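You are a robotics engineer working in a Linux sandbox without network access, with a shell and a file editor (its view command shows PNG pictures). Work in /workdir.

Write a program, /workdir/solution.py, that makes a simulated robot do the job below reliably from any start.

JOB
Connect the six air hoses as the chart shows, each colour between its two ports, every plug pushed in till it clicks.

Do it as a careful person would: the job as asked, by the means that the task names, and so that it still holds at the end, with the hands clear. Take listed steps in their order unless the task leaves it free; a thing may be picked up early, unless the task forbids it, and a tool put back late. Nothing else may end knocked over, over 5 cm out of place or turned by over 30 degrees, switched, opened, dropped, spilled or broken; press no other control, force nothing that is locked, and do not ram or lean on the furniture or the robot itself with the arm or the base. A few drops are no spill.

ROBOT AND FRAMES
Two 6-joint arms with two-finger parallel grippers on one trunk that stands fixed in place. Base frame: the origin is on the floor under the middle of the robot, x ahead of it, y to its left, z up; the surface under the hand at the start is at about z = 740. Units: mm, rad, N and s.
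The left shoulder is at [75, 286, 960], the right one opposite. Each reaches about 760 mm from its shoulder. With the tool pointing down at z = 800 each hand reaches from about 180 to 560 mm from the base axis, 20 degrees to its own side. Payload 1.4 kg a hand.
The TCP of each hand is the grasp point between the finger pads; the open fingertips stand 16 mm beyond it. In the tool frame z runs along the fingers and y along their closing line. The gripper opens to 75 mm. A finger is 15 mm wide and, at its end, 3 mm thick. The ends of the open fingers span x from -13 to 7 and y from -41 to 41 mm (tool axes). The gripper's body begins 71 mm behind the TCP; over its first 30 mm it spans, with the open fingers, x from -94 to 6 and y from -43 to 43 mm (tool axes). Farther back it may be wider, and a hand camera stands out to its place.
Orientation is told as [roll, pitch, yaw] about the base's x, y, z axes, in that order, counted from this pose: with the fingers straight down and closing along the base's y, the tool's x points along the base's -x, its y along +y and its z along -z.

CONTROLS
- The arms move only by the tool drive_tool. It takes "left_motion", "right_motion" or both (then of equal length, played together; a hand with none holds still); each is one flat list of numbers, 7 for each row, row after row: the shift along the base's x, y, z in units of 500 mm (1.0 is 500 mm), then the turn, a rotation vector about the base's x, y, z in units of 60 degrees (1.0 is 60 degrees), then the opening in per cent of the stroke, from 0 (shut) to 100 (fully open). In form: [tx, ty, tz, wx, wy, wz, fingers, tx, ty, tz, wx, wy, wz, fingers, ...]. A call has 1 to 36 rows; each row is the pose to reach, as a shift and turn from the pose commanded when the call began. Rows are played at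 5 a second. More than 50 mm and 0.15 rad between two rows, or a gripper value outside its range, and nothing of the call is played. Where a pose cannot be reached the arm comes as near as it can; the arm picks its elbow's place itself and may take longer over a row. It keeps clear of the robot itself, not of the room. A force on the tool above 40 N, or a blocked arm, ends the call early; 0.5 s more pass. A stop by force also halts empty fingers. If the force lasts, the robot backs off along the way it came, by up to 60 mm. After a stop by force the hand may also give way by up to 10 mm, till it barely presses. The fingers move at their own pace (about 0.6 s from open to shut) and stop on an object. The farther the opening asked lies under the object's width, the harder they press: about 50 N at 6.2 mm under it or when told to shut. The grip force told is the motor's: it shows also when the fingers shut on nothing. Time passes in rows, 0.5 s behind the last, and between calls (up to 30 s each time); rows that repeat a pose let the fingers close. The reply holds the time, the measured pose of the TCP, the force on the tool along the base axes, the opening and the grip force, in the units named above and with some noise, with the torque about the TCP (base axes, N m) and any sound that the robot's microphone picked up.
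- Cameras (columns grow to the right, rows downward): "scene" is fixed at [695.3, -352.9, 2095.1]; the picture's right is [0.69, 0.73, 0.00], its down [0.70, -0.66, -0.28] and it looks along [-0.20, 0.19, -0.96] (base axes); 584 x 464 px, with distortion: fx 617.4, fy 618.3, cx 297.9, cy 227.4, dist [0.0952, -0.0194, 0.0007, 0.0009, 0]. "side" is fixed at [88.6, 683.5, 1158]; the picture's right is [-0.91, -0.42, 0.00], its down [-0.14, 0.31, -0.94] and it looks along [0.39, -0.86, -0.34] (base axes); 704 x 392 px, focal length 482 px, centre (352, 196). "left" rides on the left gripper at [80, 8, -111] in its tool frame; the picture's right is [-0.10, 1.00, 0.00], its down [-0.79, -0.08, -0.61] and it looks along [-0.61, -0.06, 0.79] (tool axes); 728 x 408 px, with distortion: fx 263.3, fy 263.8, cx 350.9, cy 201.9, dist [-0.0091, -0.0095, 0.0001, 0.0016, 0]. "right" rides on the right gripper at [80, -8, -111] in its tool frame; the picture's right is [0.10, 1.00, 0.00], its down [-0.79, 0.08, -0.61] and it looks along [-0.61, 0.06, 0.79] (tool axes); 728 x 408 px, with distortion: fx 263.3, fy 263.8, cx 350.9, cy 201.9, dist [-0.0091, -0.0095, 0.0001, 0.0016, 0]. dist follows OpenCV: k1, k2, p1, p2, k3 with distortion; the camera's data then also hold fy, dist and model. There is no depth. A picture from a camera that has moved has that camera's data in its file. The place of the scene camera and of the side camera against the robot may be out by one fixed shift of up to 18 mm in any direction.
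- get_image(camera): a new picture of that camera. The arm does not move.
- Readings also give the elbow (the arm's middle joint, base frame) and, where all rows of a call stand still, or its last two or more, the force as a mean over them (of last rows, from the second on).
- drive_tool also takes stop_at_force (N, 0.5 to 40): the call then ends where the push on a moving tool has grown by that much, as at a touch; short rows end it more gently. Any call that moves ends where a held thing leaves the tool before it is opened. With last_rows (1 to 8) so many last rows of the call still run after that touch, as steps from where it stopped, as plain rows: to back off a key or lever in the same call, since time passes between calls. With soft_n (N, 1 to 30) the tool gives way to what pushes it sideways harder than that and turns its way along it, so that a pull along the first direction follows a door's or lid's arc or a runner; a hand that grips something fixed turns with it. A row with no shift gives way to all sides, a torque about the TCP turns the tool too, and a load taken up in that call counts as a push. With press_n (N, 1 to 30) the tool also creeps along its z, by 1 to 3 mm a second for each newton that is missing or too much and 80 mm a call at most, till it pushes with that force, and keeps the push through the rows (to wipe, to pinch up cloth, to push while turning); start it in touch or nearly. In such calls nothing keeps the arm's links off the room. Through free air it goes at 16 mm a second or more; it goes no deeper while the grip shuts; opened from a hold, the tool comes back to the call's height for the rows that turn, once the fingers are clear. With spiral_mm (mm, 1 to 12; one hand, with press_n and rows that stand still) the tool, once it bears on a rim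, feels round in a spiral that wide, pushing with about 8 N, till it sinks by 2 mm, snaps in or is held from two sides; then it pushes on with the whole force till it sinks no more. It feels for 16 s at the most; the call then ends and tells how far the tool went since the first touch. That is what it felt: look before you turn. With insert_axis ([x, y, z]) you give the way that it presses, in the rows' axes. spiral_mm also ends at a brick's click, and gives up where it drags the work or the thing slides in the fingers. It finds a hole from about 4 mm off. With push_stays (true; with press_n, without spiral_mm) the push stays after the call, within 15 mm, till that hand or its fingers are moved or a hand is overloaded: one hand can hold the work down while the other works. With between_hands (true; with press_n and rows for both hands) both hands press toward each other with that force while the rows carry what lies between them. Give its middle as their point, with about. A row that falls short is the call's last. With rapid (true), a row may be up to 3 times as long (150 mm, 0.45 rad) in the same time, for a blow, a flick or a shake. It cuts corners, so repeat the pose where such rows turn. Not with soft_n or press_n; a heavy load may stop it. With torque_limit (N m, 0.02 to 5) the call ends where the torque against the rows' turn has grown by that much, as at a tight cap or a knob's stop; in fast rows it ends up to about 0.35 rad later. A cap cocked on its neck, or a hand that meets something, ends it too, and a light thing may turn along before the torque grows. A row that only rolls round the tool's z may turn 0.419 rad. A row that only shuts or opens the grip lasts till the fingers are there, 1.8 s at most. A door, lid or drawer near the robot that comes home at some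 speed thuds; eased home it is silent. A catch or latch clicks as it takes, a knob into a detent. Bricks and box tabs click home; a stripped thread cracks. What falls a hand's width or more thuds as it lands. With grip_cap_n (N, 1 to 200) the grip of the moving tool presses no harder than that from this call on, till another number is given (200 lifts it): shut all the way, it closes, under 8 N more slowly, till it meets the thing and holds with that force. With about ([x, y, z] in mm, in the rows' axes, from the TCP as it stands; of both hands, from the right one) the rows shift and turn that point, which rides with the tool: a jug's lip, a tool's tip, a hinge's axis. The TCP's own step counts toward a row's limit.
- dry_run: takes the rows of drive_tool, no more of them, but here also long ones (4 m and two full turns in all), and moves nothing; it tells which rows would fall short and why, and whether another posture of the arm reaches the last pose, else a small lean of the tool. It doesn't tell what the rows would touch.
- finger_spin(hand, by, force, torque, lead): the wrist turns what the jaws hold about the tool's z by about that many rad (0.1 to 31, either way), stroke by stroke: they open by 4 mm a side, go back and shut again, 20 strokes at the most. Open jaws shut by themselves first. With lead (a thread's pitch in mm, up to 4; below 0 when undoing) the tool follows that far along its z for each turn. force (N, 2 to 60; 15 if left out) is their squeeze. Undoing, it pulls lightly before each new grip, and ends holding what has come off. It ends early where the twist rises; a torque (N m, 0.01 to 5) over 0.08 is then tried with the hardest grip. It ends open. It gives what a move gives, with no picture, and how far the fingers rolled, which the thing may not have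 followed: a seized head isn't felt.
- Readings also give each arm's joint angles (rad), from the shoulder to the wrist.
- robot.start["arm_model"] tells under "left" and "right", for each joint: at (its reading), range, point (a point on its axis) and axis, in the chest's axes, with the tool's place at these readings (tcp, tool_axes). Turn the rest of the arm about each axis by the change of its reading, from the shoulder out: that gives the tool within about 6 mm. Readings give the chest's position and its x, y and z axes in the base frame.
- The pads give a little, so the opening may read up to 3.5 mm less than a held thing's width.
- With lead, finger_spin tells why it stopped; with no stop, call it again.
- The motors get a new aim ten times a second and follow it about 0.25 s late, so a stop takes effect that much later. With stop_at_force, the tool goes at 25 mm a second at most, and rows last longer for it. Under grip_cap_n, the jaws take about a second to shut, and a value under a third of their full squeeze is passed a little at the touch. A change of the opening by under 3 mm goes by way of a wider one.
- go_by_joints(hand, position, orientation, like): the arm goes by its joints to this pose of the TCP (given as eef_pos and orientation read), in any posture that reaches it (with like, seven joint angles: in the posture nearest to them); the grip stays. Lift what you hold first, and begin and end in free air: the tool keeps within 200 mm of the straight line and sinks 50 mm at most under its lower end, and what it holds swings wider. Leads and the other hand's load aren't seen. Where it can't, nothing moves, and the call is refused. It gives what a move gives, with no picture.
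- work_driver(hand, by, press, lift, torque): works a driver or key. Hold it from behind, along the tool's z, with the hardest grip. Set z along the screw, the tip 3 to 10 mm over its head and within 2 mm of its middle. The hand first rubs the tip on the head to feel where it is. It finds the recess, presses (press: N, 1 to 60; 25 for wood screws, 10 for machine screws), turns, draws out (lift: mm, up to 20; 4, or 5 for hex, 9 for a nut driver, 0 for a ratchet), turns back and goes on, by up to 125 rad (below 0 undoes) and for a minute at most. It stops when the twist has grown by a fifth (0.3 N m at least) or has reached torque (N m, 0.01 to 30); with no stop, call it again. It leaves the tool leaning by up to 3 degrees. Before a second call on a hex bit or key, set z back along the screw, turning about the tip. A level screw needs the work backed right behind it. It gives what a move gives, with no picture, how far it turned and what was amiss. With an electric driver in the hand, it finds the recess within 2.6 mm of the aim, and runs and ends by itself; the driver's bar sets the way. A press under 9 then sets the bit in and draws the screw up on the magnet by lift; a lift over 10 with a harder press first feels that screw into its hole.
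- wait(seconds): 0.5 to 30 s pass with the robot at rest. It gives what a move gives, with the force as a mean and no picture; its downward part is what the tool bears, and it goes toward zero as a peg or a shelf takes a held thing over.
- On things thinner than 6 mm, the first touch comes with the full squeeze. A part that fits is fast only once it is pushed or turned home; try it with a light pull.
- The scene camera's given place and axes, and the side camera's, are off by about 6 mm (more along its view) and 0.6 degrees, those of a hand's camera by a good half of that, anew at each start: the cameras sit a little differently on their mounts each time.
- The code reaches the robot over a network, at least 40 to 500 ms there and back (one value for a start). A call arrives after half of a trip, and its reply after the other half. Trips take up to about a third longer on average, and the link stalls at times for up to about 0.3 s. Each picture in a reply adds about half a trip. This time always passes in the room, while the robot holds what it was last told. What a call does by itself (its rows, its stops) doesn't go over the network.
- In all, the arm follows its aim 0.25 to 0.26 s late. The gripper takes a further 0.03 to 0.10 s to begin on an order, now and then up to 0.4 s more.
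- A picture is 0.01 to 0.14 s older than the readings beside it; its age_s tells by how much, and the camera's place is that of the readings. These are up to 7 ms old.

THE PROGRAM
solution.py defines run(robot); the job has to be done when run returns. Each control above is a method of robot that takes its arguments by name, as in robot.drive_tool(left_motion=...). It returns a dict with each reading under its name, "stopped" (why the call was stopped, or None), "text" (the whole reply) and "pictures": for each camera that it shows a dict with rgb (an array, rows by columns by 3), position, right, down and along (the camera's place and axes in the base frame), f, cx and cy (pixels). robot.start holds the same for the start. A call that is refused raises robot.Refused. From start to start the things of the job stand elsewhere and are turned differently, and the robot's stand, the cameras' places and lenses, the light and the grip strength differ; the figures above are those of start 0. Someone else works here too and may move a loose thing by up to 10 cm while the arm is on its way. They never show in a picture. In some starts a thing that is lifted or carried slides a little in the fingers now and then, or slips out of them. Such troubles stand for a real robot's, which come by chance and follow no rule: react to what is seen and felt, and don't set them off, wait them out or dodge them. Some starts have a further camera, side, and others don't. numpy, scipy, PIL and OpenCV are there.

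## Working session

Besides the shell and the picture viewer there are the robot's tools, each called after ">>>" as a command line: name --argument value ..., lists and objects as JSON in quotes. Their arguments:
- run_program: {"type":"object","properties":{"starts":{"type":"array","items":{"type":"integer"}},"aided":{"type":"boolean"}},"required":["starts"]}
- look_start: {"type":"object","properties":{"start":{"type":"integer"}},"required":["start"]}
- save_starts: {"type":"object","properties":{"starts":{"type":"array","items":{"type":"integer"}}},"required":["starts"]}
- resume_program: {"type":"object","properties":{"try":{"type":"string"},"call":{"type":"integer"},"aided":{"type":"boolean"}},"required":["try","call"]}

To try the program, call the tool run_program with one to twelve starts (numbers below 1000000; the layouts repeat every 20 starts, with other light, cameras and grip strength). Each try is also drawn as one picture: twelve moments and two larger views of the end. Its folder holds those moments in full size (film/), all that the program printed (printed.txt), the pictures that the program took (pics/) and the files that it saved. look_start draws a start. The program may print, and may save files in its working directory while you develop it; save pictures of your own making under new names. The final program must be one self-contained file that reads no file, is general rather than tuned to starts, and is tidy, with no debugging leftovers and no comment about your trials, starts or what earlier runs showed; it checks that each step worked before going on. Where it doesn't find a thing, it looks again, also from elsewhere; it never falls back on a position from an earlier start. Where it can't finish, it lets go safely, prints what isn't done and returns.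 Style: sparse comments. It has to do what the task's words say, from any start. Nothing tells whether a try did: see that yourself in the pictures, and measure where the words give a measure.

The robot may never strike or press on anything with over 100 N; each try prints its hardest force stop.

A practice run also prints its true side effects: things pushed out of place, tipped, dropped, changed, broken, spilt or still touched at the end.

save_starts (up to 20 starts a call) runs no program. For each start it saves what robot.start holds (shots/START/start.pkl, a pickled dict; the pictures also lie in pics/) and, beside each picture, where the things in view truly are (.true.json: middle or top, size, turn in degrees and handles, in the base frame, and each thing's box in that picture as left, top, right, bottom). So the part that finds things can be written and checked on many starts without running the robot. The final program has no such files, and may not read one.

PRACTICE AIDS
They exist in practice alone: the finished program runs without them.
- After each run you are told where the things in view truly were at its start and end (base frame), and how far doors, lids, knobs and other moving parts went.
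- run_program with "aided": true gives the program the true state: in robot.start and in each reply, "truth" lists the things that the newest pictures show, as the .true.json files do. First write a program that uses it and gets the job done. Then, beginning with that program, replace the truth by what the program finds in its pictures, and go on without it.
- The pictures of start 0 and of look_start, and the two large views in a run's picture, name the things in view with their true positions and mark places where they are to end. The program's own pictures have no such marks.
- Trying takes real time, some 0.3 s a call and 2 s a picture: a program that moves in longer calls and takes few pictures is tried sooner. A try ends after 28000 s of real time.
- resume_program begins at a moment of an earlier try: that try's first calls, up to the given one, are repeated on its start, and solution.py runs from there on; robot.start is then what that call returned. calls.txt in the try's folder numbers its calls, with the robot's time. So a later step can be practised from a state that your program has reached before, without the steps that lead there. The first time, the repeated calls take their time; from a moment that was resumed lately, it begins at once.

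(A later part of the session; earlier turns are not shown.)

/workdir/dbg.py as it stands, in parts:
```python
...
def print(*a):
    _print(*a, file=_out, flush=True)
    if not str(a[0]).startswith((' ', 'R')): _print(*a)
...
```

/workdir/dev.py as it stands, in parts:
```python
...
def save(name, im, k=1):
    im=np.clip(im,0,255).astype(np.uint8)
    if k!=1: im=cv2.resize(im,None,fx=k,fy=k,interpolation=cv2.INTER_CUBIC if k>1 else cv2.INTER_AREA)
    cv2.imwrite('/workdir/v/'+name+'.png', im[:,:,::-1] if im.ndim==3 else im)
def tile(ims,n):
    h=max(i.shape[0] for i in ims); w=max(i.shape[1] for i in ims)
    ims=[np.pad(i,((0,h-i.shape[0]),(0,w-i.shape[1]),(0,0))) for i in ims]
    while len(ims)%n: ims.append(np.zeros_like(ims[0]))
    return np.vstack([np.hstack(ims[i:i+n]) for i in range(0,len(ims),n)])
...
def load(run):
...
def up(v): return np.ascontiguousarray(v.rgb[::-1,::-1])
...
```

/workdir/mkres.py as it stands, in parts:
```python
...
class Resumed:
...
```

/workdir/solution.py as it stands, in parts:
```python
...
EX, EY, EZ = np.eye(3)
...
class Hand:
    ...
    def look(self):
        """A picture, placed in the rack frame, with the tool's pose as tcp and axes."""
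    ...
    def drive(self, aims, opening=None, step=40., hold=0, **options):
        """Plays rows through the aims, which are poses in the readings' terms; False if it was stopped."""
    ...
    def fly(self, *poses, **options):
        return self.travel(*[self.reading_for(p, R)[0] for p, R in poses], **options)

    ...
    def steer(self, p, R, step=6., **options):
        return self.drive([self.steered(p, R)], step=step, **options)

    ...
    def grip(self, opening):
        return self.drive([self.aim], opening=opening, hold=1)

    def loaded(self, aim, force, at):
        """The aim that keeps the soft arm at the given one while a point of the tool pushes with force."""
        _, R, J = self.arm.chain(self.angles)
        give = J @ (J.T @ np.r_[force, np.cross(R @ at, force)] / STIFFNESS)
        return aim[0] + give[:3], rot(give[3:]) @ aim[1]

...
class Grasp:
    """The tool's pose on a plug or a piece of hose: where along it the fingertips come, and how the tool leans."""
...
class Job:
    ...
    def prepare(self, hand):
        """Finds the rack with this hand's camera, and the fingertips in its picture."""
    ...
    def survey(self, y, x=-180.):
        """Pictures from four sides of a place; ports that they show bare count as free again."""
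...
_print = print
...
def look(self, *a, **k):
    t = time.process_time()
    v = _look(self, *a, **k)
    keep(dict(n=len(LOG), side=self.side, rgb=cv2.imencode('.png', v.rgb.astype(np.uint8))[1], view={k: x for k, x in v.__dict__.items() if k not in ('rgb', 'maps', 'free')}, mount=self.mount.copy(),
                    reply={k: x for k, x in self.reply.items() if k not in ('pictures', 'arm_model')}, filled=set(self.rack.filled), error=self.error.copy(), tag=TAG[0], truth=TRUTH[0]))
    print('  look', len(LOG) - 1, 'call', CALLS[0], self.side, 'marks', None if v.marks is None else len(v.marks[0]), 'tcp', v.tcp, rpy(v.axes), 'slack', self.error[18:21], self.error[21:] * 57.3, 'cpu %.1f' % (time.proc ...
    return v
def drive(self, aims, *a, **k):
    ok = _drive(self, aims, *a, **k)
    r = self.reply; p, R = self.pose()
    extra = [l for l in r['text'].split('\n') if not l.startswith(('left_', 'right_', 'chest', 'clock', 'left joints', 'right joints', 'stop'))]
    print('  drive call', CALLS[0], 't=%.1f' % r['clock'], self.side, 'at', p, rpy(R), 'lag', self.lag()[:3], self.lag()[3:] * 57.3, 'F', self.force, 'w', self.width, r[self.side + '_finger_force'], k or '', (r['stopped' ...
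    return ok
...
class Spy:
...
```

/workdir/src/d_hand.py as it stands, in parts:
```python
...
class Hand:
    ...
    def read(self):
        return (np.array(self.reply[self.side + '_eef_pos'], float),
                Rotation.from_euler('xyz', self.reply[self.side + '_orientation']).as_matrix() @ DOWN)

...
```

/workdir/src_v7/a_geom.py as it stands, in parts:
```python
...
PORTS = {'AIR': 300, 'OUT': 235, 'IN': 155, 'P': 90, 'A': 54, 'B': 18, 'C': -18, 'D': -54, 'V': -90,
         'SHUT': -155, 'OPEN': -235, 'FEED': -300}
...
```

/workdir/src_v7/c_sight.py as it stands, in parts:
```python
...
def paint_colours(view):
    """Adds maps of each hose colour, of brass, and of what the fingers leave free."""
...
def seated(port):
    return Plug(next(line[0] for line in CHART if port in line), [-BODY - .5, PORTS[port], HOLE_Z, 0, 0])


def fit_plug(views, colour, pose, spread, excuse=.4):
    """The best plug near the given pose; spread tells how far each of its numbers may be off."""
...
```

View /workdir/v/a.png

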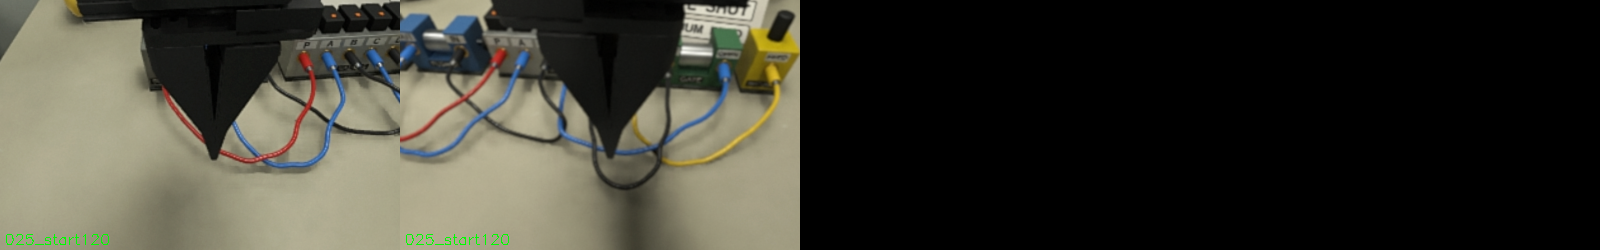

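```bash
cd /workdir; n=$(grep -n '^R OPEN' runs/025_start120/debug.txt | cut -d: -f1); sed -n "$((n-28)),$((n))p" runs/025_start120/debug.txt | cut -c1-260; grep -n "heard" runs/025_start120/debug.txt | grep -o "call [0-9]* t=[0-9.]*\|heard.*" | paste - - | head -40; grep -n "force" runs/025_start120/debug.txt | grep -v stop_at | cut -c1-330
```

```text
 refit [-115.02  -54.22    7.     -0.52    0.  ] 0.75
  drive call 98 t=150.6 right at [-122.71  -43.56   33.83] [ -0.15 -28.01 -29.33] lag [ 1.38 -0.27 -1.16] [-0.33 -0.43 -0.32] F [0.  0.7 0.6] w 0.0 38.2 {'step': 12}  
  drive call 99 t=151.5 right at [-124.32  -47.52   32.19] [  0.02 -28.13 -29.84] lag [ 0.25 -1.02 -0.28] [-0.28 -0.31 -0.09] F [0.9 2.  2.8] w 0.0 38.1 {'step': 6.0}  
  drive call 100 t=152.9 right at [-123.65  -46.44   32.13] [  0.65 -28.25 -30.13] lag [-0.45 -2.12 -0.28] [-0.69  0.07 -0.11] F [0.9 1.5 0.3] w 23.8 0.1 {'opening': 24, 'hold': 1}  
  look 37 call 101 right marks 16 tcp [-123.23  -45.49   31.  ] [  0.69 -28.29 -30.2 ] slack [-0.21 -0.45 -0.65] [-0.07 -0.03  0.16] cpu 0.1
 refit [-116.85  -57.63    7.     -0.66    0.  ] 0.70
  drive call 102 t=154.6 right at [-125.27  -50.13   33.61] [ -0.12 -28.04 -37.56] lag [-1.43 -2.24 -0.69] [-0.8   0.   -0.32] F [-0.1 -0.1 -0.2] w 23.8 0.0 {'step': 6.0}  
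 beside [ 1.03  0.14 16.31]
  drive call 103 t=155.9 right at [-126.54  -51.36   17.96] [ -0.22 -27.94 -37.86] lag [-1.26 -1.18 -1.2 ] [-0.68 -0.18 -0.21] F [1.2 1.8 5.1] w 24.2 0.0 {'step': 6.0}  
 short [-0.23 -1.08  0.66] [1.2 1.8 5.1]
  drive call 104 t=157.3 right at [-127.23  -51.65   17.69] [ -0.28 -28.18 -37.97] lag [-0.56 -0.88 -0.9 ] [-0.5  -0.03 -0.07] F [0.3 1.3 6.2] w 12.5 50.5 {'opening': 0, 'hold': 1}  
  look 38 call 105 right marks 15 tcp [-126.95  -50.91   17.32] [ -0.08 -28.26 -38.07] slack [-0.34 -0.71 -0.58] [-0.04 -0.09  0.17] cpu 0.2
 width 12.5
 nose [-28.24   0.    26.85]
  drive call 106 t=162.2 right at [ -54.85 -234.59   55.28] [ -0.1  -27.53  -0.23] lag [ 2.29 -0.3   0.13] [ 0.08 -0.48  0.33] F [-2.9  0.2  0.4] w 12.5 50.1 {'step': 25}  
  look 39 call 107 right marks 20 tcp [ -54.74 -234.12   55.2 ] [  0.02 -27.45  -0.59] slack [ 0.18 -0.2   0.03] [-0.08  0.05 -0.06] cpu 0.1
  drive call 108 t=164.1 right at [ -45.52 -235.09   54.86] [  0.24 -27.72  -0.55] lag [ 2.21 -0.21  0.49] [-0.13 -0.75  0.76] F [-4.5  1.  -0.4] w 12.5 49.9 {'step': 4}  
  drive call 109 t=165.2 right at [ -40.47 -234.57   54.8 ] [  0.1  -27.88   0.06] lag [ 2.1  -0.62  0.99] [-0.19 -0.86  0.65] F [-1.5  1.6  1. ] w 12.5 50.3 {'step': 3}  
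  look 40 call 110 right marks 19 tcp [ -40.94 -234.16   54.21] [  0.2  -28.07  -0.05] slack [-0.09 -0.06 -0.11] [-0.05 -0.06 -0.08] cpu 0.1
 nose at [-3.1   0.6  -0.51]
  drive call 111 t=169.0 right at [ -29.28 -234.16   56.56] [  0.01 -27.49   0.43] lag [30.39 -1.82 14.77] [-0.33 -7.96  0.55] F [-13.4   0.8   2.1] w 12.5 50.1 {'step': 4}  
 entered [8.16 1.12 0.77]
  drive call 112 t=171.7 right at [ -21.43 -234.37   56.94] [  0.35 -27.47   0.26] lag [63.43 -1.94 33.65] [ -0.8  -16.57   0.91] F [-21.4   2.    3.8] w 12.5 49.8 {'step': 5}  ['heard: snap']
 pushed [16.01  0.97  1.15] 23 True
  drive call 113 t=173.4 right at [ -26.02 -234.64   55.48] [  0.01 -27.89   0.25] lag [ 2.5  -0.94  0.61] [-0.2  -0.95  0.4 ] F [ 1.2 -0.1  2.6] w 12.5 49.5 {'step': 15}  
  drive call 114 t=174.6 right at [ -26.33 -235.15   54.59] [ -0.1  -27.95   0.48] lag [ 2.8  -0.44  1.51] [-0.1  -0.89  0.23] F [ 2.6  0.3 -1. ] w 22.6 0.1 {'opening': 23, 'hold': 1}  
  drive call 115 t=176.3 right at [ -88.69 -236.15  138.39] [ -0.13 -27.86   0.07] lag [-1.33  1.02  1.62] [ 0.02 -0.09  0.43] F [ 3.   0.7 -0.5] w 22.6 0.1 {'step': 30}  
  drive call 116 t=177.7 right at [ -89.77 -236.15  138.25] [ -0.13 -27.46   0.18] lag [-0.23  1.02  1.82] [ 0.03 -0.49  0.32] F [-1.1  0.5 -1. ] w 0.0 38.5 {'opening': 0, 'hold': 1}  
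R OPEN r cost 1.0 connect  in t=178 
call 56 t=89.3	heard: snap']
call 83 t=128.3	heard: snap']
call 112 t=171.7	heard: snap']
call 139 t=211.2	heard: snap']
call 191 t=304.8	heard: snap']
call 244 t=387.4	heard: snap']
call 272 t=429.4	heard: snap']
call 341 t=530.3	heard: snap']
call 371 t=574.5	heard: snap']
call 492 t=745.6	heard: snap']
call 522 t=787.4	heard: snap']
call 553 t=829.8	heard: snap']
58:  drive call 47 t=75.0 right at [-156.9  -187.96   18.83] [  0.59 -28.25  15.15] lag [0. 0. 0.] [0. 0. 0.] F [0.1 0.3 4.6] w 18.3 0.1 {'opening': 0, 'hold': 1} stopped in row 1 (right hand): the force on the tool passed its limit at 40 N (the reading 
```

View /workdir/runs/025_start120/film.png

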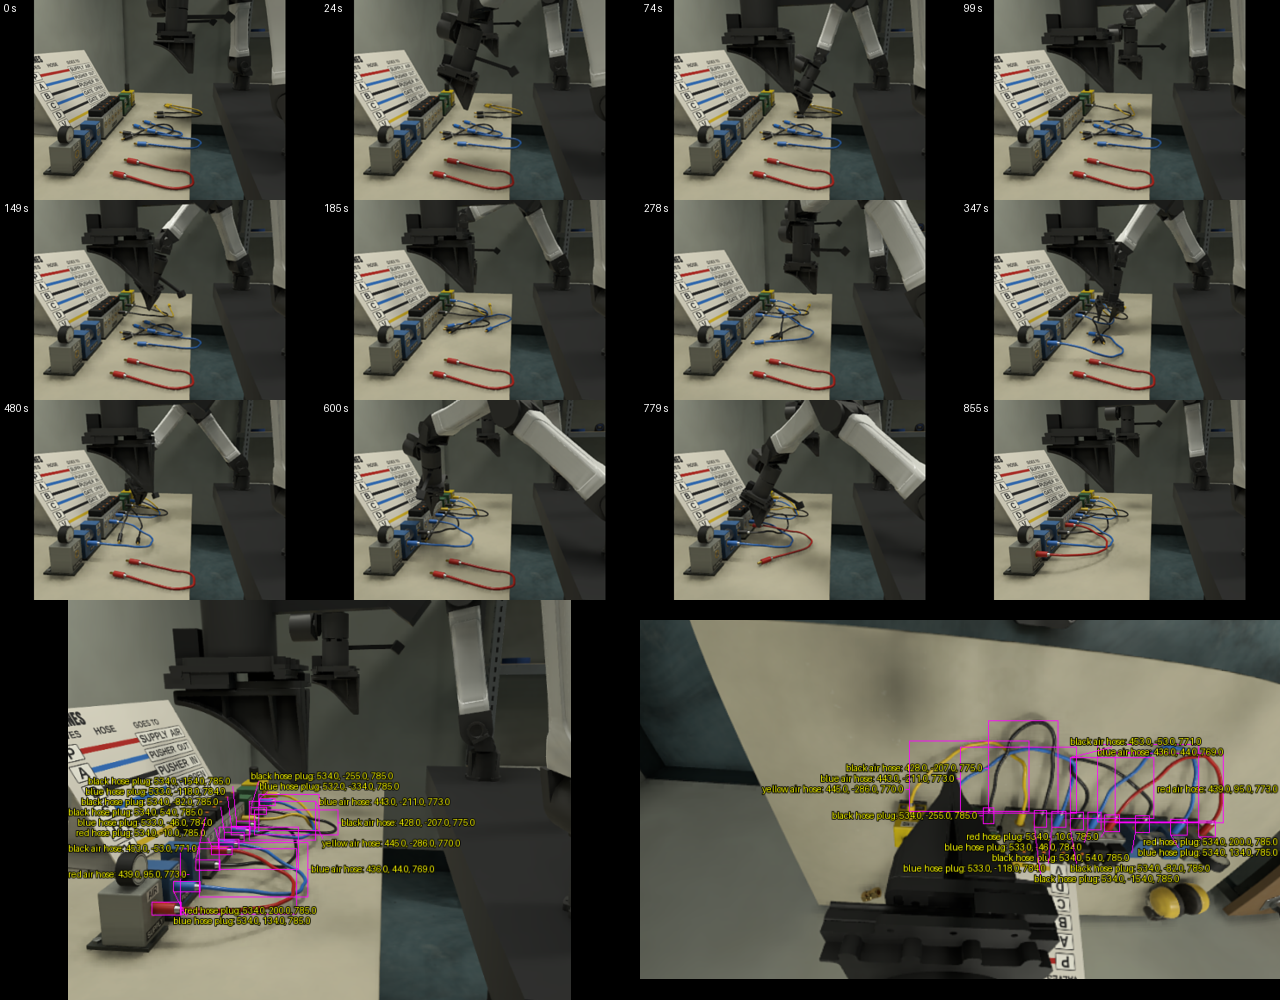

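```bash
cd /workdir; cat mkres.py; tail -3 runs/025_start120/calls.txt; python - <<'E'
exec(open('dev.py').read())
for run in ('025_start120','025_start138','025_start96'):
    V=load(run)[-8:]
    V=[paint_colours(v) if not hasattr(v,'free') or True else v for v in V]
    out={}
    for port in PORTS:
        f=fit_plug([v for v in V if abs(v.p[1]-PORTS[port])<230], seated(port).colour, seated(port).pose,[4,.7,.7,.04,.03])
        out[port]=(round(f.p[0],1),round(f.score,2))
    print(run,{k:tuple(map(float,v)) for k,v in out.items()})
E
```

```text
import sys,pickle,glob
# usage: mkres.py filledports  -> solution.py that goes on from a resumed moment
s=pickle.load(open('shots/0/start.pkl','rb'))
src=''.join(open(f).read() for f in sorted(glob.glob('src/*.py')))+open('dbg.py').read()
src+='''

_MODEL = %r
_FILLED = %r
_run2 = run
class Resumed:
    def __init__(s, r):
        s._r = r; s.start = dict(r.start); s.start['arm_model'] = _MODEL
        s.start['pictures'] = {k: r.get_image(camera=k)['pictures'][k] for k in ('left', 'right')}
    def __getattr__(s, n): return getattr(s._r, n)
_init = Rack.__init__
def init(self):
    _init(self); self.filled = set(_FILLED)
Rack.__init__ = init
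Job.locate_hoses = lambda self, views: None
def run(robot):
    _run2(Resumed(robot))
''' % (s['arm_model'], sys.argv[1].split(','))
open('solution.py','w').write(src)
573 853.3 s drive_tool
574 853.5 s get_image
575 855.3 s drive_tool
025_start120 {'AIR': (-13.0, 0.73), 'OUT': (-15.0, 0.44), 'IN': (-13.2, 0.41), 'P': (-14.0, 0.69), 'A': (-15.0, 0.59), 'B': (-16.3, 0.39), 'C': (-15.0, 0.63), 'D': (-15.7, 0.44), 'V': (-14.2, 0.66), 'SHUT': (-14.8, 0.41), 'OPEN': (-15.6, 0.49), 'FEED': (-13.3, 0.47)}
025_start138 {'AIR': (-13.0, 0.72), 'OUT': (-15.6, 0.45), 'IN': (-13.0, 0.45), 'P': (-14.1, 0.67), 'A': (-15.0, 0.59), 'B': (-11.5, 0.41), 'C': (-14.9, 0.64), 'D': (-15.5, 0.5), 'V': (-14.4, 0.69), 'SHUT': (-14.8, 0.41), 'OPEN': (-14.3, 0.62), 'FEED': (-13.2, 0.47)}
025_start96 {'AIR': (-12.8, 0.73), 'OUT': (-15.4, 0.47), 'IN': (-13.4, 0.42), 'P': (-14.3, 0.69), 'A': (-14.7, 0.6), 'B': (-16.1, 0.38), 'C': (-14.9, 0.64), 'D': (-15.8, 0.45), 'V': (-14.6, 0.67), 'SHUT': (-14.8, 0.44), 'OPEN': (-14.4, 0.57), 'FEED': (-13.2, 0.46)}
```

```bash
cd /workdir; python mkres.py AIR,OUT,IN,P,A,B,C,D,V,SHUT,OPEN,FEED; cat >> solution.py <<'E'

def run(robot):
    robot = Spy(Resumed(robot))
    job = Job(robot)
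    hand = job.hands[1]
    job.prepare(hand)
    def truth(tag):
        hand.look()
        T = TRUTH[0]; T = T['things'] if isinstance(T, dict) else T
        _print(tag, [(t['centre'], t.get('yaw')) for t in T if t['name'] == 'blue hose plug' and t['centre'][1] < -300], hand.force, hand.width, hand.snapped, hand.popped)
    job.survey(-235)
    truth('start')
    g = Grasp(seated('OPEN'), -10, 28, 0, 24, 0, 0)
    hand.fly((g.p + [-30, 0, 90], g.R), (g.p + [-10, 0, 40], g.R), opening=24)
    truth('above')
    hand.steer(g.p + [0, 0, 16], g.R); truth('near')
    hand.steer(g.p, g.R); truth('on')
    hand.grip(0); truth('gripped')
    aim = hand.aim
    nose = np.array([-28., 0, 27])
    for f in (5, 10, 15, 23, 0, -4, -8, -12, 0, -16, 0, -20, 0, -24, 0):
        hand.drive([hand.loaded(aim, f * EX, nose)], step=5)
        truth('f %d' % f)
        if hand.popped: break
    hand.grip(24); truth('released')
E
```

```text
(no output)
```

>>> resume_program --try "025_start120" --call 575 --aided true

```text
start 120: the program ran to its end; ended at 927 s after 57 calls; force stops 1, the hardest at 40 N; side effects: none; picture: runs/026_start120/film.png
truly, at the start (base frame, mm): red air hose middle [322.0, 211.0, 744.0]; red hose plug middle [418.0, 152.0, 747.0], turned -104.0 degrees; red hose plug middle [434.0, 220.0, 747.0], turned -104.0 degrees; blue air hose middle [301.0, 8.0, 745.0]; blue hose plug middle [398.0, -40.0, 759.0], turned -95.0 degrees; blue hose plug middle [415.0, 42.0, 747.0], turned -89.0 degrees; black air hose middle [391.0, -68.0, 749.0]; black hose plug middle [484.0, -34.0, 749.0], turned 96.0 degrees; black hose plug middle [471.0, -1.0, 747.0], turned 141.0 degrees; blue air hose middle [359.0, -74.0, 747.0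]; blue hose plug middle [463.0, -109.0, 747.0], turned -127.0 degrees; blue hose plug middle [432.0, -156.0, 747.0], turned -120.0 degrees; black air hose middle [293.0, -281.0, 744.0]; black hose plug middle [393.0, -232.0, 747.0], turned -80.0 degrees; black hose plug middle [402.0, -285.0, 747.0], turned -75.0 degrees; yellow air hose middle [282.0, -355.0, 745.0]
truly, at the end (base frame, mm): red air hose middle [439.0, 95.0, 773.0]; red hose plug middle [534.0, -10.0, 785.0], turned -91.0 degrees; red hose plug middle [534.0, 200.0, 785.0], turned -89.0 degrees; blue air hose middle [436.0, 44.0, 769.0]; blue hose plug middle [533.0, -46.0, 784.0], turned -91.0 degrees; blue hose plug middle [534.0, 134.0, 785.0], turned -88.0 degrees; black air hose middle [453.0, -53.0, 771.0]; black hose plug middle [534.0, 54.0, 785.0], turned 92.0 degrees; black hose plug middle [534.0, -82.0, 785.0], turned 92.0 degrees; blue air hose middle [443.0, -212.0, 774.0]; blue hose plug middle [533.0, -118.0, 784.0], turned -91.0 degrees; blue hose plug middle [533.0, -334.0, 784.0], turned -93.0 degrees; black air hose middle [428.0, -207.0, 775.0]; black hose plug middle [534.0, -154.0, 785.0], turned -89.0 degrees; black hose plug middle [534.0, -255.0, 785.0], turned -89.0 degrees; yellow air hose middle [445.0, -286.0, 770.0]
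start [([532.0, -334.0, 785.0], -93.0)] [3.6 0.5 0.5] 0.0 False False
above [([532.0, -334.0, 785.0], -93.0)] [-0.8 -0.6  1.2] 24.2 False False
near [([532.0, -334.0, 785.0], -93.0)] [-1.8 -0.1  0.6] 24.2 False False
on [([532.0, -334.0, 785.0], -93.0)] [-1.  -0.3  1.1] 24.2 False False
gripped [([532.0, -335.0, 785.0], -90.0)] [-0.7  0.   2.8] 12.5 False False
f 5 [([532.0, -335.0, 785.0], -90.0)] [-7.3 -0.4  0.2] 12.5 False False
f 10 [([532.0, -335.0, 785.0], -90.0)] [-9.4  0.2  0.8] 12.5 False False
f 15 [([533.0, -335.0, 785.0], -90.0)] [-8.9 -0.8  1.7] 12.5 False False
f 23 [([534.0, -335.0, 785.0], -90.0)] [-20.1  -0.3   5.1] 12.5 False False
f 0 [([534.0, -335.0, 785.0], -90.0)] [ 1.2 -0.1  2.8] 12.5 False False
f -4 [([534.0, -335.0, 785.0], -90.0)] [3.1 0.1 3.2] 12.5 False False
f -8 [([534.0, -335.0, 784.0], -90.0)] [-0.8  1.2  5.4] 12.5 False False
f -12 [([534.0, -335.0, 784.0], -90.0)] [ 0.8  0.  13.2] 12.5 False False
f 0 [([534.0, -335.0, 784.0], -90.0)] [-2.6  0.5  2. ] 12.5 False False
f -16 [([534.0, -335.0, 784.0], -90.0)] [-0.3 -0.1 17.2] 12.5 False False
f 0 [([534.0, -335.0, 784.0], -90.0)] [ 3.  -1.9  0.1] 12.5 False False
f -20 [([534.0, -335.0, 783.0], -89.0)] [ 1.5  0.7 18.8] 12.5 False False
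f 0 [([533.0, -335.0, 783.0], -89.0)] [ 0.7 -0.2  0. ] 12.5 False False
f -24 [([533.0, -335.0, 782.0], -89.0)] [ 2.8 -0.4 22.4] 12.5 False False
f 0 [([533.0, -335.0, 783.0], -89.0)] [ 0.7  0.4 -0.2] 12.5 False False
released [([533.0, -334.0, 784.0], -93.0)] [ 1.8 -0.2 -1.7] 23.8 False False
```

```bash
cd /workdir; cat src/*.py dbg.py > solution.py; sed -n 44,64p runs/025_start120/debug.txt | cut -c1-300; grep -h "passed its limit" runs/01[2-9]_start*/debug.txt runs/025*/debug.txt | cut -c1-330
```

```text
 loose [array([-146.46, -185.7 ,    7.  ,    0.24,    0.  ,    0.71]), array([-155.45, -132.15,    7.  ,    0.2 ,    0.  ,    0.7 ]), array([-76.15,  96.45,   7.13,   0.9 ,  -0.14,   0.67]), array([-65.58,  64.38,   8.43,   0.21,   0.02,   0.67])]
 plan SHUT True right part [-146.46 -185.7     7.      0.24    0.  ] score 0.71 cost 0.0 met 0.0 hit 0.0 in 0.0 -10 28.0 0 24 0 False entry [0. 0. 0.]
 plan D True right part [-155.45 -132.15    7.      0.2     0.  ] score 0.70 cost 0.2 met 0.2 hit 0.0 in 0.0 -10 28.0 0 24 0 False entry [0. 0. 0.]
 exit [-17.5   -4.22   0.  ]
  drive call 41 t=67.5 right at [-157.76 -188.97   76.96] [ -0.2  -27.87  13.31] lag [-0.35  0.46 -2.7 ] [ 0.17 -0.08  0.39] F [-0.3  0.1  1.5] w 0.0 38.0 {'opening': 0}  
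  look 18 call 42 right marks 26 tcp [-160.56 -189.7    76.05] [ -0.17 -27.92  13.32] slack [-0.24 -0.36 -0.15] [-0.06 -0.05 -0.02] cpu 0.2
 refit [-145.35 -185.69    7.      0.27    0.  ] 0.71
  drive call 43 t=69.6 right at [-157.52 -188.59   32.33] [  0.12 -27.98  15.58] lag [ 0.02  0.12 -1.97] [ 0.16 -0.15  0.37] F [-3.   0.3  7.1] w 0.0 38.6 {'step': 12}  
  drive call 44 t=72.2 right at [-156.71 -188.69   33.2 ] [  0.01 -28.15  15.52] lag [-0.78  0.22 -2.87] [0.2  0.04 0.49] F [-0.5 -0.1  0.7] w 24.2 0.0 {'opening': 24, 'hold': 1}  
  look 19 call 45 right marks 17 tcp [-157.45 -188.13   32.35] [  0.15 -28.23  15.56] slack [-0.24  0.05 -0.38] [-0.03 -0.08  0.06] cpu 0.2
 refit [-144.3  -186.4     7.      0.25    0.  ] 0.59
 beside [-0.86  1.29 15.77]
  drive call 46 t=74.1 right at [-158.17 -188.55   17.41] [  0.47 -27.69  15.16] lag [ 1.47 -0.58 -2.84] [-0.11 -0.39 -0.62] F [-10.7  -1.8  26.3] w 24.2 0.1 {'step': 6.0}  
 short [-2.27  0.8   0.11] [-10.7  -1.8  26.3]
  drive call 47 t=75.0 right at [-156.9  -187.96   18.83] [  0.59 -28.25  15.15] lag [0. 0. 0.] [0. 0. 0.] F [0.1 0.3 4.6] w 18.3 0.1 {'opening': 0, 'hold': 1} stopped in row 1 (right hand): the force on the tool passed its limit at 40 N (the reading 
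  drive call 48 t=76.4 right at [-156.6  -188.05   18.93] [  0.48 -28.08  15.27] lag [-0.3  0.1 -0.1] [ 0.14 -0.14 -0.06] F [-1.6  0.4  1.2] w 12.5 49.8 {'opening': 0, 'hold': 1}  
  look 20 call 49 right marks 20 tcp [-157.   -188.63   18.41] [  0.58 -28.2   15.15] slack [-0.23 -0.15 -0.44] [-0.03 -0.11  0.05] cpu 0.2
 width 12.5
 nose [-28.38   0.    27.87]
  drive call 50 t=80.0 right at [ -54.46 -155.86   54.89] [ -0.18 -27.33  -0.01] lag [1.35 0.85 1.49] [ 0.16 -0.67  0.08] F [-2.3 -0.9  0.5] w 12.5 49.9 {'step': 25}  
  look 21 call 51 right marks 27 tcp [ -55.08 -154.78   54.7 ] [ -0.07 -27.64   0.05] slack [-0.38  0.18 -0.33] [-0.04 -0.17  0.13] cpu 0.1
  drive call 290 t=346.5 right at [-95.65  34.64 145.95] [ 7.72 -9.99 -0.95] lag [0. 0. 0.] [0. 0. 0.] F [-15.6 -14.9  -5.5] w 0.0 0.1 {'opening': 0, 'step': 48} stopped in row 2 (right hand): the force on the tool passed its limit at 40 N (the reading 
  drive call 291 t=347.2 right at [-100.6    29.97  131.89] [ 5.85 -8.21 -0.61] lag [0. 0. 0.] [0. 0. 0.] F [3.5 3.2 0.1] w 0.0 0.1 {'opening': 0, 'step': 48} stopped in row 1 (right hand): the force on the tool passed its limit at 40 N (the reading 
  drive call 510 t=733.5 right at [-53.8  -93.29  20.9 ] [ -2.78 -19.25   3.78] lag [0. 0. 0.] [0. 0. 0.] F [-4.5 -1.6  9.6] w 22.7 0.0 {'opening': 23, 'hold': 1} stopped in row 1 (right hand): the force on the tool passed its limit at 40 N (the reading 
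  drive call 47 t=75.0 right at [-156.9  -187.96   18.83] [  0.59 -28.25  15.15] lag [0. 0. 0.] [0. 0. 0.] F [0.1 0.3 4.6] w 18.3 0.1 {'opening': 0, 'hold': 1} stopped in row 1 (right hand): the force on the tool passed its limit at 40 N (the reading 
```

```bash
cd /workdir; python - <<'E'
import glob,re,numpy as np
rows=[]
for f in glob.glob('runs/01[459]_start*/debug.txt')+glob.glob('runs/025*/debug.txt'):
    L=open(f).read().split('\n')
    for i,l in enumerate(L):
        if l.startswith(' short'):
            a=[float(x) for x in re.findall(r'-?\d+\.?\d*',l)]
            lag=re.search(r'lag \[([^\]]*)\]',L[i-1]).group(1).split()
            w=[m for m in L[i:i+6] if m.startswith(' width')]
            rows.append(a+[float(lag[2]), float(w[0].split()[1]) if w else -1])
r=np.array(rows); print(len(r)); 
print(np.percentile(r[:,5],[5,25,50,75,90,95,99,100]))
np.set_printoptions(precision=1,suppress=True)
print(r[r[:,5]>16])
# biggest forces overall by tag
big=[]
for f in glob.glob('runs/01[459]_start*/debug.txt')+glob.glob('runs/025*/debug.txt'):
    for l in open(f):
        m=re.search(r' F \[([^\]]*)\]',l)
        if m and 'drive' in l:
            F=np.array(m.group(1).split(),float)
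            if np.linalg.norm(F)>24 and "'step': 5}" not in l: big.append((np.linalg.norm(F),f.split('/')[1],l.strip()[:230]))
for b in sorted(big)[::-1][:25]: print('%.0f'%b[0],b[1],b[2])
E
```

```text
552
[ 0.3    1.     1.5    2.1    4.     6.    10.641 26.3  ]
[[ -1.1   3.9   6.2 -20.9   7.5  21.6  -7.8  -1. ]
 [ -2.3   0.8   0.1 -10.7  -1.8  26.3  -2.8  12.5]]
37 019_start85 drive call 302 t=472.1 right at [-94.36  30.59 145.13] [  7.17 -11.34  -0.86] lag [-36.21 -19.97   9.01] [-7.   11.39  0.44] F [-23.9 -23.6 -15. ] w 0.0 37.5 {'opening': 0, 'step': 48}  ['right hand out of reach, approached as far
31 019_start94 drive call 185 t=274.8 left at [ -45.62 -120.56   24.82] [-14.92 -26.37  -4.78] lag [ 2.19 -2.38 -7.84] [-0.96 -0.29 -2.13] F [-20.9   7.5  21.6] w 17.9 0.1 {'step': 6.0}
31 019_start94 drive call 186 t=276.2 left at [ -46.28 -121.45   25.2 ] [-15.06 -26.29  -5.17] lag [ 2.89 -1.48 -8.24] [-0.86 -0.35 -1.67] F [-20.6   5.9  22. ] w 22.4 0.1 {'opening': 23, 'hold': 1}
31 015_start100 drive call 509 t=732.4 right at [-34.74 -92.15  31.6 ] [ -2.97 -23.54   3.1 ] lag [11.95 12.83 22.36] [ 5.34 -5.13 -2.19] F [ 6.6 -1.  29.9] w 12.8 50.3 {'step': 15}
30 014_start78 drive call 431 t=637.9 right at [-102.75   23.7   142.49] [  3.59 -12.08   0.01] lag [-27.97   0.71  16.02] [-3.46 12.26  0.21] F [-20.2 -20.5  -9.9] w 0.0 37.6 {'opening': 0, 'step': 48}  ['right hand out of reach, approached as 
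28 025_start120 drive call 46 t=74.1 right at [-158.17 -188.55   17.41] [  0.47 -27.69  15.16] lag [ 1.47 -0.58 -2.84] [-0.11 -0.39 -0.62] F [-10.7  -1.8  26.3] w 24.2 0.1 {'step': 6.0}
```

```bash
cd /workdir; grep -n -A4 "drive call 302 " runs/019_start85/debug.txt | cut -c1-400; python - <<'E'
exec(open('dev.py').read())
import glob,os
n=0;m=0
for run in ['019_start85','014_start78','015_start100','025_start120']:
    V=load(run)
    for v in V:
        r=v.log['reply']; s=v.log['side']
        a=r[s+'_joint angles']
        if abs(a[4])>1.5: print(run,v.log['n'],v.log['tag'],s,a,r[s+'_eef_pos'],r[s+'_contact_force'])
E
```

```text
435:  drive call 302 t=472.1 right at [-94.36  30.59 145.13] [  7.17 -11.34  -0.86] lag [-36.21 -19.97   9.01] [-7.   11.39  0.44] F [-23.9 -23.6 -15. ] w 0.0 37.5 {'opening': 0, 'step': 48}  ['right hand out of reach, approached as far as the arm can: row 1 (row 1: joint 4 at its end (1 is at the shoulder); short by 6.0 mm and 0.052 rad)']
436-  look 99 call 303 right marks 10 tcp [-104.02   19.28  107.25] [ 3.69 -7.27 -0.76] slack [-0.72 -1.76 -2.53] [-0.01  0.71 -0.18] cpu 0.1
437-  drive call 304 t=475.3 right at [-240.28  -26.92  136.61] [-5.14  4.15  0.28] lag [12.37 12.72 41.49] [ 5.18 -4.08 -0.48] F [3.5 3.5 0.1] w 0.0 0.1 {'opening': 0, 'step': 48}  
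438-  drive call 305 t=476.4 right at [-225.18  -12.01  175.96] [ 1.01 -0.5  -0.04] lag [-2.87 -2.22 -1.51] [-0.99  0.51 -0.  ] F [1.6 2.3 1.1] w 0.0 0.0 {'opening': 0, 'step': 48}  
439-  look 100 call 306 right marks None tcp [-222.93  -10.36  179.73] [ 1.09 -1.33  0.08] slack [-0. -0. -0.] [-0.  0. -0.] cpu 0.2
019_start85 52 survey left [0.927, 1.007, 0.0, 0.576, 1.52, 1.552, 0.888] [312.7, -98.3, 917.3] [1.1, -1.9, 0.2]
019_start85 53 survey left [0.876, 1.065, 0.0, 0.494, 1.525, 1.552, 0.85] [339.7, -91.9, 910.1] [1.8, -2.1, 0.6]
019_start85 61 survey left [0.93, 1.009, 0.0, 0.583, 1.534, 1.553, 0.887] [308.3, -95.8, 915.3] [-3.8, 5.8, -0.8]
019_start85 62 survey left [0.887, 1.038, 0.0, 0.552, 1.522, 1.553, 0.853] [330.1, -88.2, 908.7] [0.8, -2.2, 1.1]
014_start78 54 survey left [0.906, 1.004, 0.0, 0.59, 1.541, 1.555, 0.97] [316.6, -90.7, 916.1] [1.3, -2.2, 1.0]
014_start78 55 survey left [0.88, 1.037, 0.0, 0.545, 1.546, 1.548, 0.948] [329.9, -87.6, 912.0] [0.0, -1.2, 0.6]
015_start100 53 survey right [0.757, 1.082, 0.0, 0.485, 1.52, 1.567, 0.759] [387.2, 51.6, 903.3] [2.1, 1.4, 0.0]
015_start100 62 survey left [0.714, 1.072, 0.0, 0.511, 1.501, 1.529, 0.714] [397.9, -40.0, 903.1] [-3.1, 3.2, -1.4]
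015_start100 69 survey left [0.726, 1.07, 0.0, 0.524, 1.501, 1.525, 0.728] [392.2, -43.7, 901.3] [3.9, -4.0, 1.0]
015_start100 76 survey right [0.791, 1.073, 0.0, 0.496, 1.52, 1.562, 0.792] [373.4, 63.3, 905.2] [0.3, 0.8, -0.3]
015_start100 80 survey left [0.714, 1.066, 0.0, 0.499, 1.501, 1.529, 0.716] [400.3, -41.5, 908.4] [-4.6, 3.5, -1.9]
015_start100 87 survey right [0.792, 1.073, 0.0, 0.497, 1.522, 1.566, 0.791] [373.0, 62.8, 905.0] [-3.8, -3.1, -0.9]
015_start100 94 survey right [0.775, 1.066, 0.0, 0.506, 1.524, 1.567, 0.778] [377.7, 55.6, 905.8] [-4.4, -1.8, -0.9]
015_start100 100 survey right [0.756, 1.084, 0.0, 0.494, 1.518, 1.56, 0.756] [386.0, 51.0, 901.0] [2.7, 3.5, -0.3]
015_start100 107 survey right [0.846, 1.037, 0.0, 0.543, 1.525, 1.566, 0.85] [347.9, 76.1, 911.2] [-3.0, -4.3, -0.9]
015_start100 108 survey right [0.836, 1.058, 0.0, 0.517, 1.524, 1.566, 0.84] [354.4, 76.2, 907.1] [-2.2, -2.5, -1.2]
015_start100 172 survey right [0.761, 1.066, 0.0, 0.511, 1.518, 1.566, 0.77] [382.9, 51.0, 904.4] [-3.0, -2.2, -1.0]
025_start120 53 survey right [0.836, 1.079, 0.0, 0.473, 1.522, 1.567, 0.834] [359.7, 80.4, 907.3] [-3.1, -4.2, -1.4]
025_start120 76 survey right [0.778, 1.086, 0.0, 0.473, 1.518, 1.573, 0.787] [381.5, 60.5, 904.3] [-4.5, -2.5, -0.8]
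025_start120 116 survey right [0.754, 1.094, 0.0, 0.469, 1.517, 1.574, 0.749] [390.8, 51.4, 900.6] [-3.2, -3.2, -0.2]
025_start120 129 survey left [0.714, 1.22, 0.0, 0.248, 1.525, 1.525, 0.435] [421.9, -47.7, 893.4] [0.9, -0.7, -0.7]
```

```bash
cd /workdir; sed -n 426,445p runs/019_start85/debug.txt | cut -c1-380; grep -B5 -A3 "drive call 290 " runs/012_start*/debug.txt runs/013*/debug.txt 2>/dev/null| grep -B5 -A3 "passed its" | cut -c1-380; python - <<'E'
exec(open('dev.py').read())
V=load('019_start85')
for i in (98,99,100): r=V[i].log['reply']; print(r['right_joint angles'], r['right_eef_pos'], r['right_elbow'], r['left_eef_pos'], r['text'][-400:] if i==99 else '')
save('a',tile([up(V[i]) for i in (98,99,100,101)],2))
E
```

```text
  drive call 295 t=461.8 right at [-19.46 -58.39  55.1 ] [ -1.03 -27.91   0.03] lag [52.52 -0.73 28.12] [  1.7  -13.28  -4.81] F [-19.4  -1.1   0.7] w 12.5 54.5 {'step': 5}  ['heard: snap']
 pushed [18.84 -4.86 -0.18] 23 True
  drive call 296 t=463.6 right at [-25.59 -52.63  53.42] [ -0.11 -27.95   0.3 ] lag [-1.07 -1.87 -1.5 ] [-0.29  0.4  -0.01] F [-0.2  0.1  0.6] w 12.5 54.1 {'step': 15}  
  drive call 297 t=465.1 right at [-27.03 -53.66  52.15] [ -0.31 -27.6    0.43] lag [ 0.33 -0.87 -0.1 ] [-0.11  0.05 -0.06] F [ 3.   1.  -0.7] w 23.4 0.0 {'opening': 23, 'hold': 1}  
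  drive call 298 t=466.9 right at [-90.04 -52.01 137.95] [ -0.34 -27.26   0.94] lag [-0.01 -1.79  2.19] [ 0.08 -0.3  -0.56] F [ 2.1  3.3 -0.2] w 23.4 0.1 {'step': 30}  
  drive call 299 t=468.4 right at [-91.51 -52.84 137.91] [ -0.19 -27.27   0.83] lag [ 1.49 -0.99  2.29] [-0.07 -0.3  -0.54] F [ 2.7  2.7 -0.5] w 0.0 36.8 {'opening': 0, 'hold': 1}  
R D r cost 0.0 connect  in t=468 
  drive call 300 t=470.0 right at [-107.9    12.65  161.9 ] [ 3.91 -9.07 -0.3 ] lag [-22.06  -1.26  -3.34] [-3.66  9.33  0.12] F [-3.8 -3.  -1.1] w 0.0 37.2 {'opening': 0, 'step': 48}  ['right hand out of reach, approached as far as the arm can: row 4 (row 4: joint 4 at its end (1 is at the shoulder); short by 15.0 mm and 0.087 rad)']
  drive call 301 t=471.1 right at [-87.09  34.78 161.53] [  9.07 -13.77  -1.43] lag [-43.12 -23.64  -8.55] [-8.78 13.85  0.66] F [-2.6 -2.8 -2.2] w 0.0 38.1 {'opening': 0, 'step': 48}  ['right hand out of reach, approached as far as the arm can: row 1 (row 1: joint 4 at its end (1 is at the shoulder); short by 9.0 mm and 0.07 rad)']
  drive call 302 t=472.1 right at [-94.36  30.59 145.13] [  7.17 -11.34  -0.86] lag [-36.21 -19.97   9.01] [-7.   11.39  0.44] F [-23.9 -23.6 -15. ] w 0.0 37.5 {'opening': 0, 'step': 48}  ['right hand out of reach, approached as far as the arm can: row 1 (row 1: joint 4 at its end (1 is at the shoulder); short by 6.0 mm and 0.052 rad)']
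  look 99 call 303 right marks 10 tcp [-104.02   19.28  107.25] [ 3.69 -7.27 -0.76] slack [-0.72 -1.76 -2.53] [-0.01  0.71 -0.18] cpu 0.1
  drive call 304 t=475.3 right at [-240.28  -26.92  136.61] [-5.14  4.15  0.28] lag [12.37 12.72 41.49] [ 5.18 -4.08 -0.48] F [3.5 3.5 0.1] w 0.0 0.1 {'opening': 0, 'step': 48}  
  drive call 305 t=476.4 right at [-225.18  -12.01  175.96] [ 1.01 -0.5  -0.04] lag [-2.87 -2.22 -1.51] [-0.99  0.51 -0.  ] F [1.6 2.3 1.1] w 0.0 0.0 {'opening': 0, 'step': 48}  
  look 100 call 306 right marks None tcp [-222.93  -10.36  179.73] [ 1.09 -1.33  0.08] slack [-0. -0. -0.] [-0.  0. -0.] cpu 0.2
  drive call 307 t=478.7 right at [-223.66 -156.83  178.77] [ 1.02 -0.44 -0.53] lag [-4.64 -2.15 -4.21] [-1.01  0.45  0.64] F [2.9 1.8 0.1] w 0.0 0.1 {'opening': 0, 'step': 48}  
  look 101 call 308 right marks 20 tcp [-223.38 -158.22  178.77] [ 0.95 -0.44 -0.71] slack [ 0.05 -0.36 -0.69] [-0.05  0.05 -0.08] cpu 0.1
  drive call 309 t=480.9 right at [-125.19 -131.11  165.59] [ 1.58 -0.94 -0.59] lag [-4.9  -3.03 -6.39] [-1.6   0.93  0.53] F [-4.7 -2.6 -0.4] w 0.0 0.1 {'opening': 0, 'step': 48}  
  drive call 310 t=482.0 right at [-130.03 -133.73  159.78] [ 0.01 -0.06  0.03] lag [ 0.03 -0.51  0.17] [-0.02  0.05 -0.03] F [-4.2 -2.2  0.3] w 0.0 0.2 {'opening': 0, 'step': 48}  
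  look 102 call 311 right marks 23 tcp [-129.47 -134.61  160.88] [-0.02 -0.14 -0.16] slack [ 0.33 -0.84 -0.19] [ 0.01 -0.07 -0.21] cpu 0.1
 loose [array([-34.99,  27.46,   8.36,   0.17,  -0.05,   0.45])]
runs/012_start45/debug.txt-R D r cost 0.0 connect  in t=342 
runs/012_start45/debug.txt-  drive call 286 t=343.7 right at [-108.2    17.93  160.64] [ 4.63 -7.77 -0.25] lag [-21.87  -6.86  -4.08] [-4.38  7.94  0.06] F [-2.3 -2.2  0.5] w 0.0 37.3 {'opening': 0, 'step': 48}  ['right hand out of reach, approached as far as the arm can: row 4 (row 4: joint 4 at its end (1 is at the shoulder); short by 9.0 mm and 0.052 rad)']
runs/012_start45/debug.txt-  drive call 287 t=344.6 right at [-93.79  34.63 154.12] [  8.11 -10.65  -0.96] lag [-36.49 -23.95  -0.17] [-7.97 10.7   0.38] F [-2.3 -1.2 -2.6] w 0.0 37.6 {'opening': 0, 'step': 48}  ['right hand out of reach, approached as far as the arm can: row 1 (row 1: joint 4 at its end (1 is at the shoulder); short by 7.0 mm and 0.052 rad)']
runs/012_start45/debug.txt-  drive call 288 t=345.4 right at [-92.54  37.15 157.73] [  8.99 -11.25  -1.07] lag [-37.58 -26.28  -3.96] [-8.81 11.33  0.32] F [-2.4 -3.1 -3.1] w 0.0 37.7 {'opening': 0, 'step': 48}  ['right hand out of reach, approached as far as the arm can: row 1 (row 1: joint 4 at its end (1 is at the shoulder); short by 15.0 mm and 0.087 rad)']
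runs/012_start45/debug.txt-  look 95 call 289 right marks None tcp [-92.18  37.   156.76] [  8.91 -11.09  -1.17] slack [-0.  0. -0.] [-0. -0.  0.] cpu 0.2
runs/012_start45/debug.txt:  drive call 290 t=346.5 right at [-95.65  34.64 145.95] [ 7.72 -9.99 -0.95] lag [0. 0. 0.] [0. 0. 0.] F [-15.6 -14.9  -5.5] w 0.0 0.1 {'opening': 0, 'step': 48} stopped in row 2 (right hand): the force on the tool passed its limit at 40 N (the reading 
runs/012_start45/debug.txt-  drive call 291 t=347.2 right at [-100.6    29.97  131.89] [ 5.85 -8.21 -0.61] lag [0. 0. 0.] [0. 0. 0.] F [3.5 3.2 0.1] w 0.0 0.1 {'opening': 0, 'step': 48} stopped in row 1 (right hand): the force on the tool passed its limit at 40 N (the reading 
runs/012_start45/debug.txt-  drive call 292 t=348.4 right at [-226.89  -15.23  175.04] [-0.67  0.22  0.14] lag [-1.18  0.96  0.24] [ 0.7  -0.19 -0.19] F [3.  3.5 0.2] w 0.0 0.1 {'opening': 0, 'step': 48}  
runs/012_start45/debug.txt-  look 96 call 293 right marks None tcp [-227.34  -15.27  174.89] [-0.77  0.22  0.19] slack [-0.  0. -0.] [-0. -0.  0.] cpu 0.2
--
[0.665, 0.867, 0.0, 1.335, 0.438, 1.883, 0.618] [500.5, 11.1, 806.3] [234.0, -163.0, 1131.0] [330.5, 348.2, 999.9] 
[0.766, 1.155, 0.0, 0.38, 1.276, 1.637, 0.771] [444.4, 97.9, 895.7] [247.9, -118.0, 1066.0] [330.5, 348.2, 999.9] t angles: [0.766, 1.155, 0.0, 0.38, 1.276, 1.637, 0.771]
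right_elbow: [247.9, -118.0, 1066.0]
right hand out of reach, approached as far as the arm can: row 1 (row 1: joint 4 at its end (1 is at the shoulder); short by 6.0 mm and 0.052 rad)
right joints allow a turn about the tool's z of: [1.222, 0.0]
chest position: [0.0, 0.2, 959.9]
chest axes: [[1.0, 0.0, 0.0], [0.0, 1.0, 0.0], [0.0, 0.0, 1.0]]
[0.888, 0.658, 0.0, 1.162, 1.187, 1.597, 0.888] [313.5, 58.7, 923.7] [175.1, -159.0, 1169.0] [330.5, 348.1, 999.9] 
```

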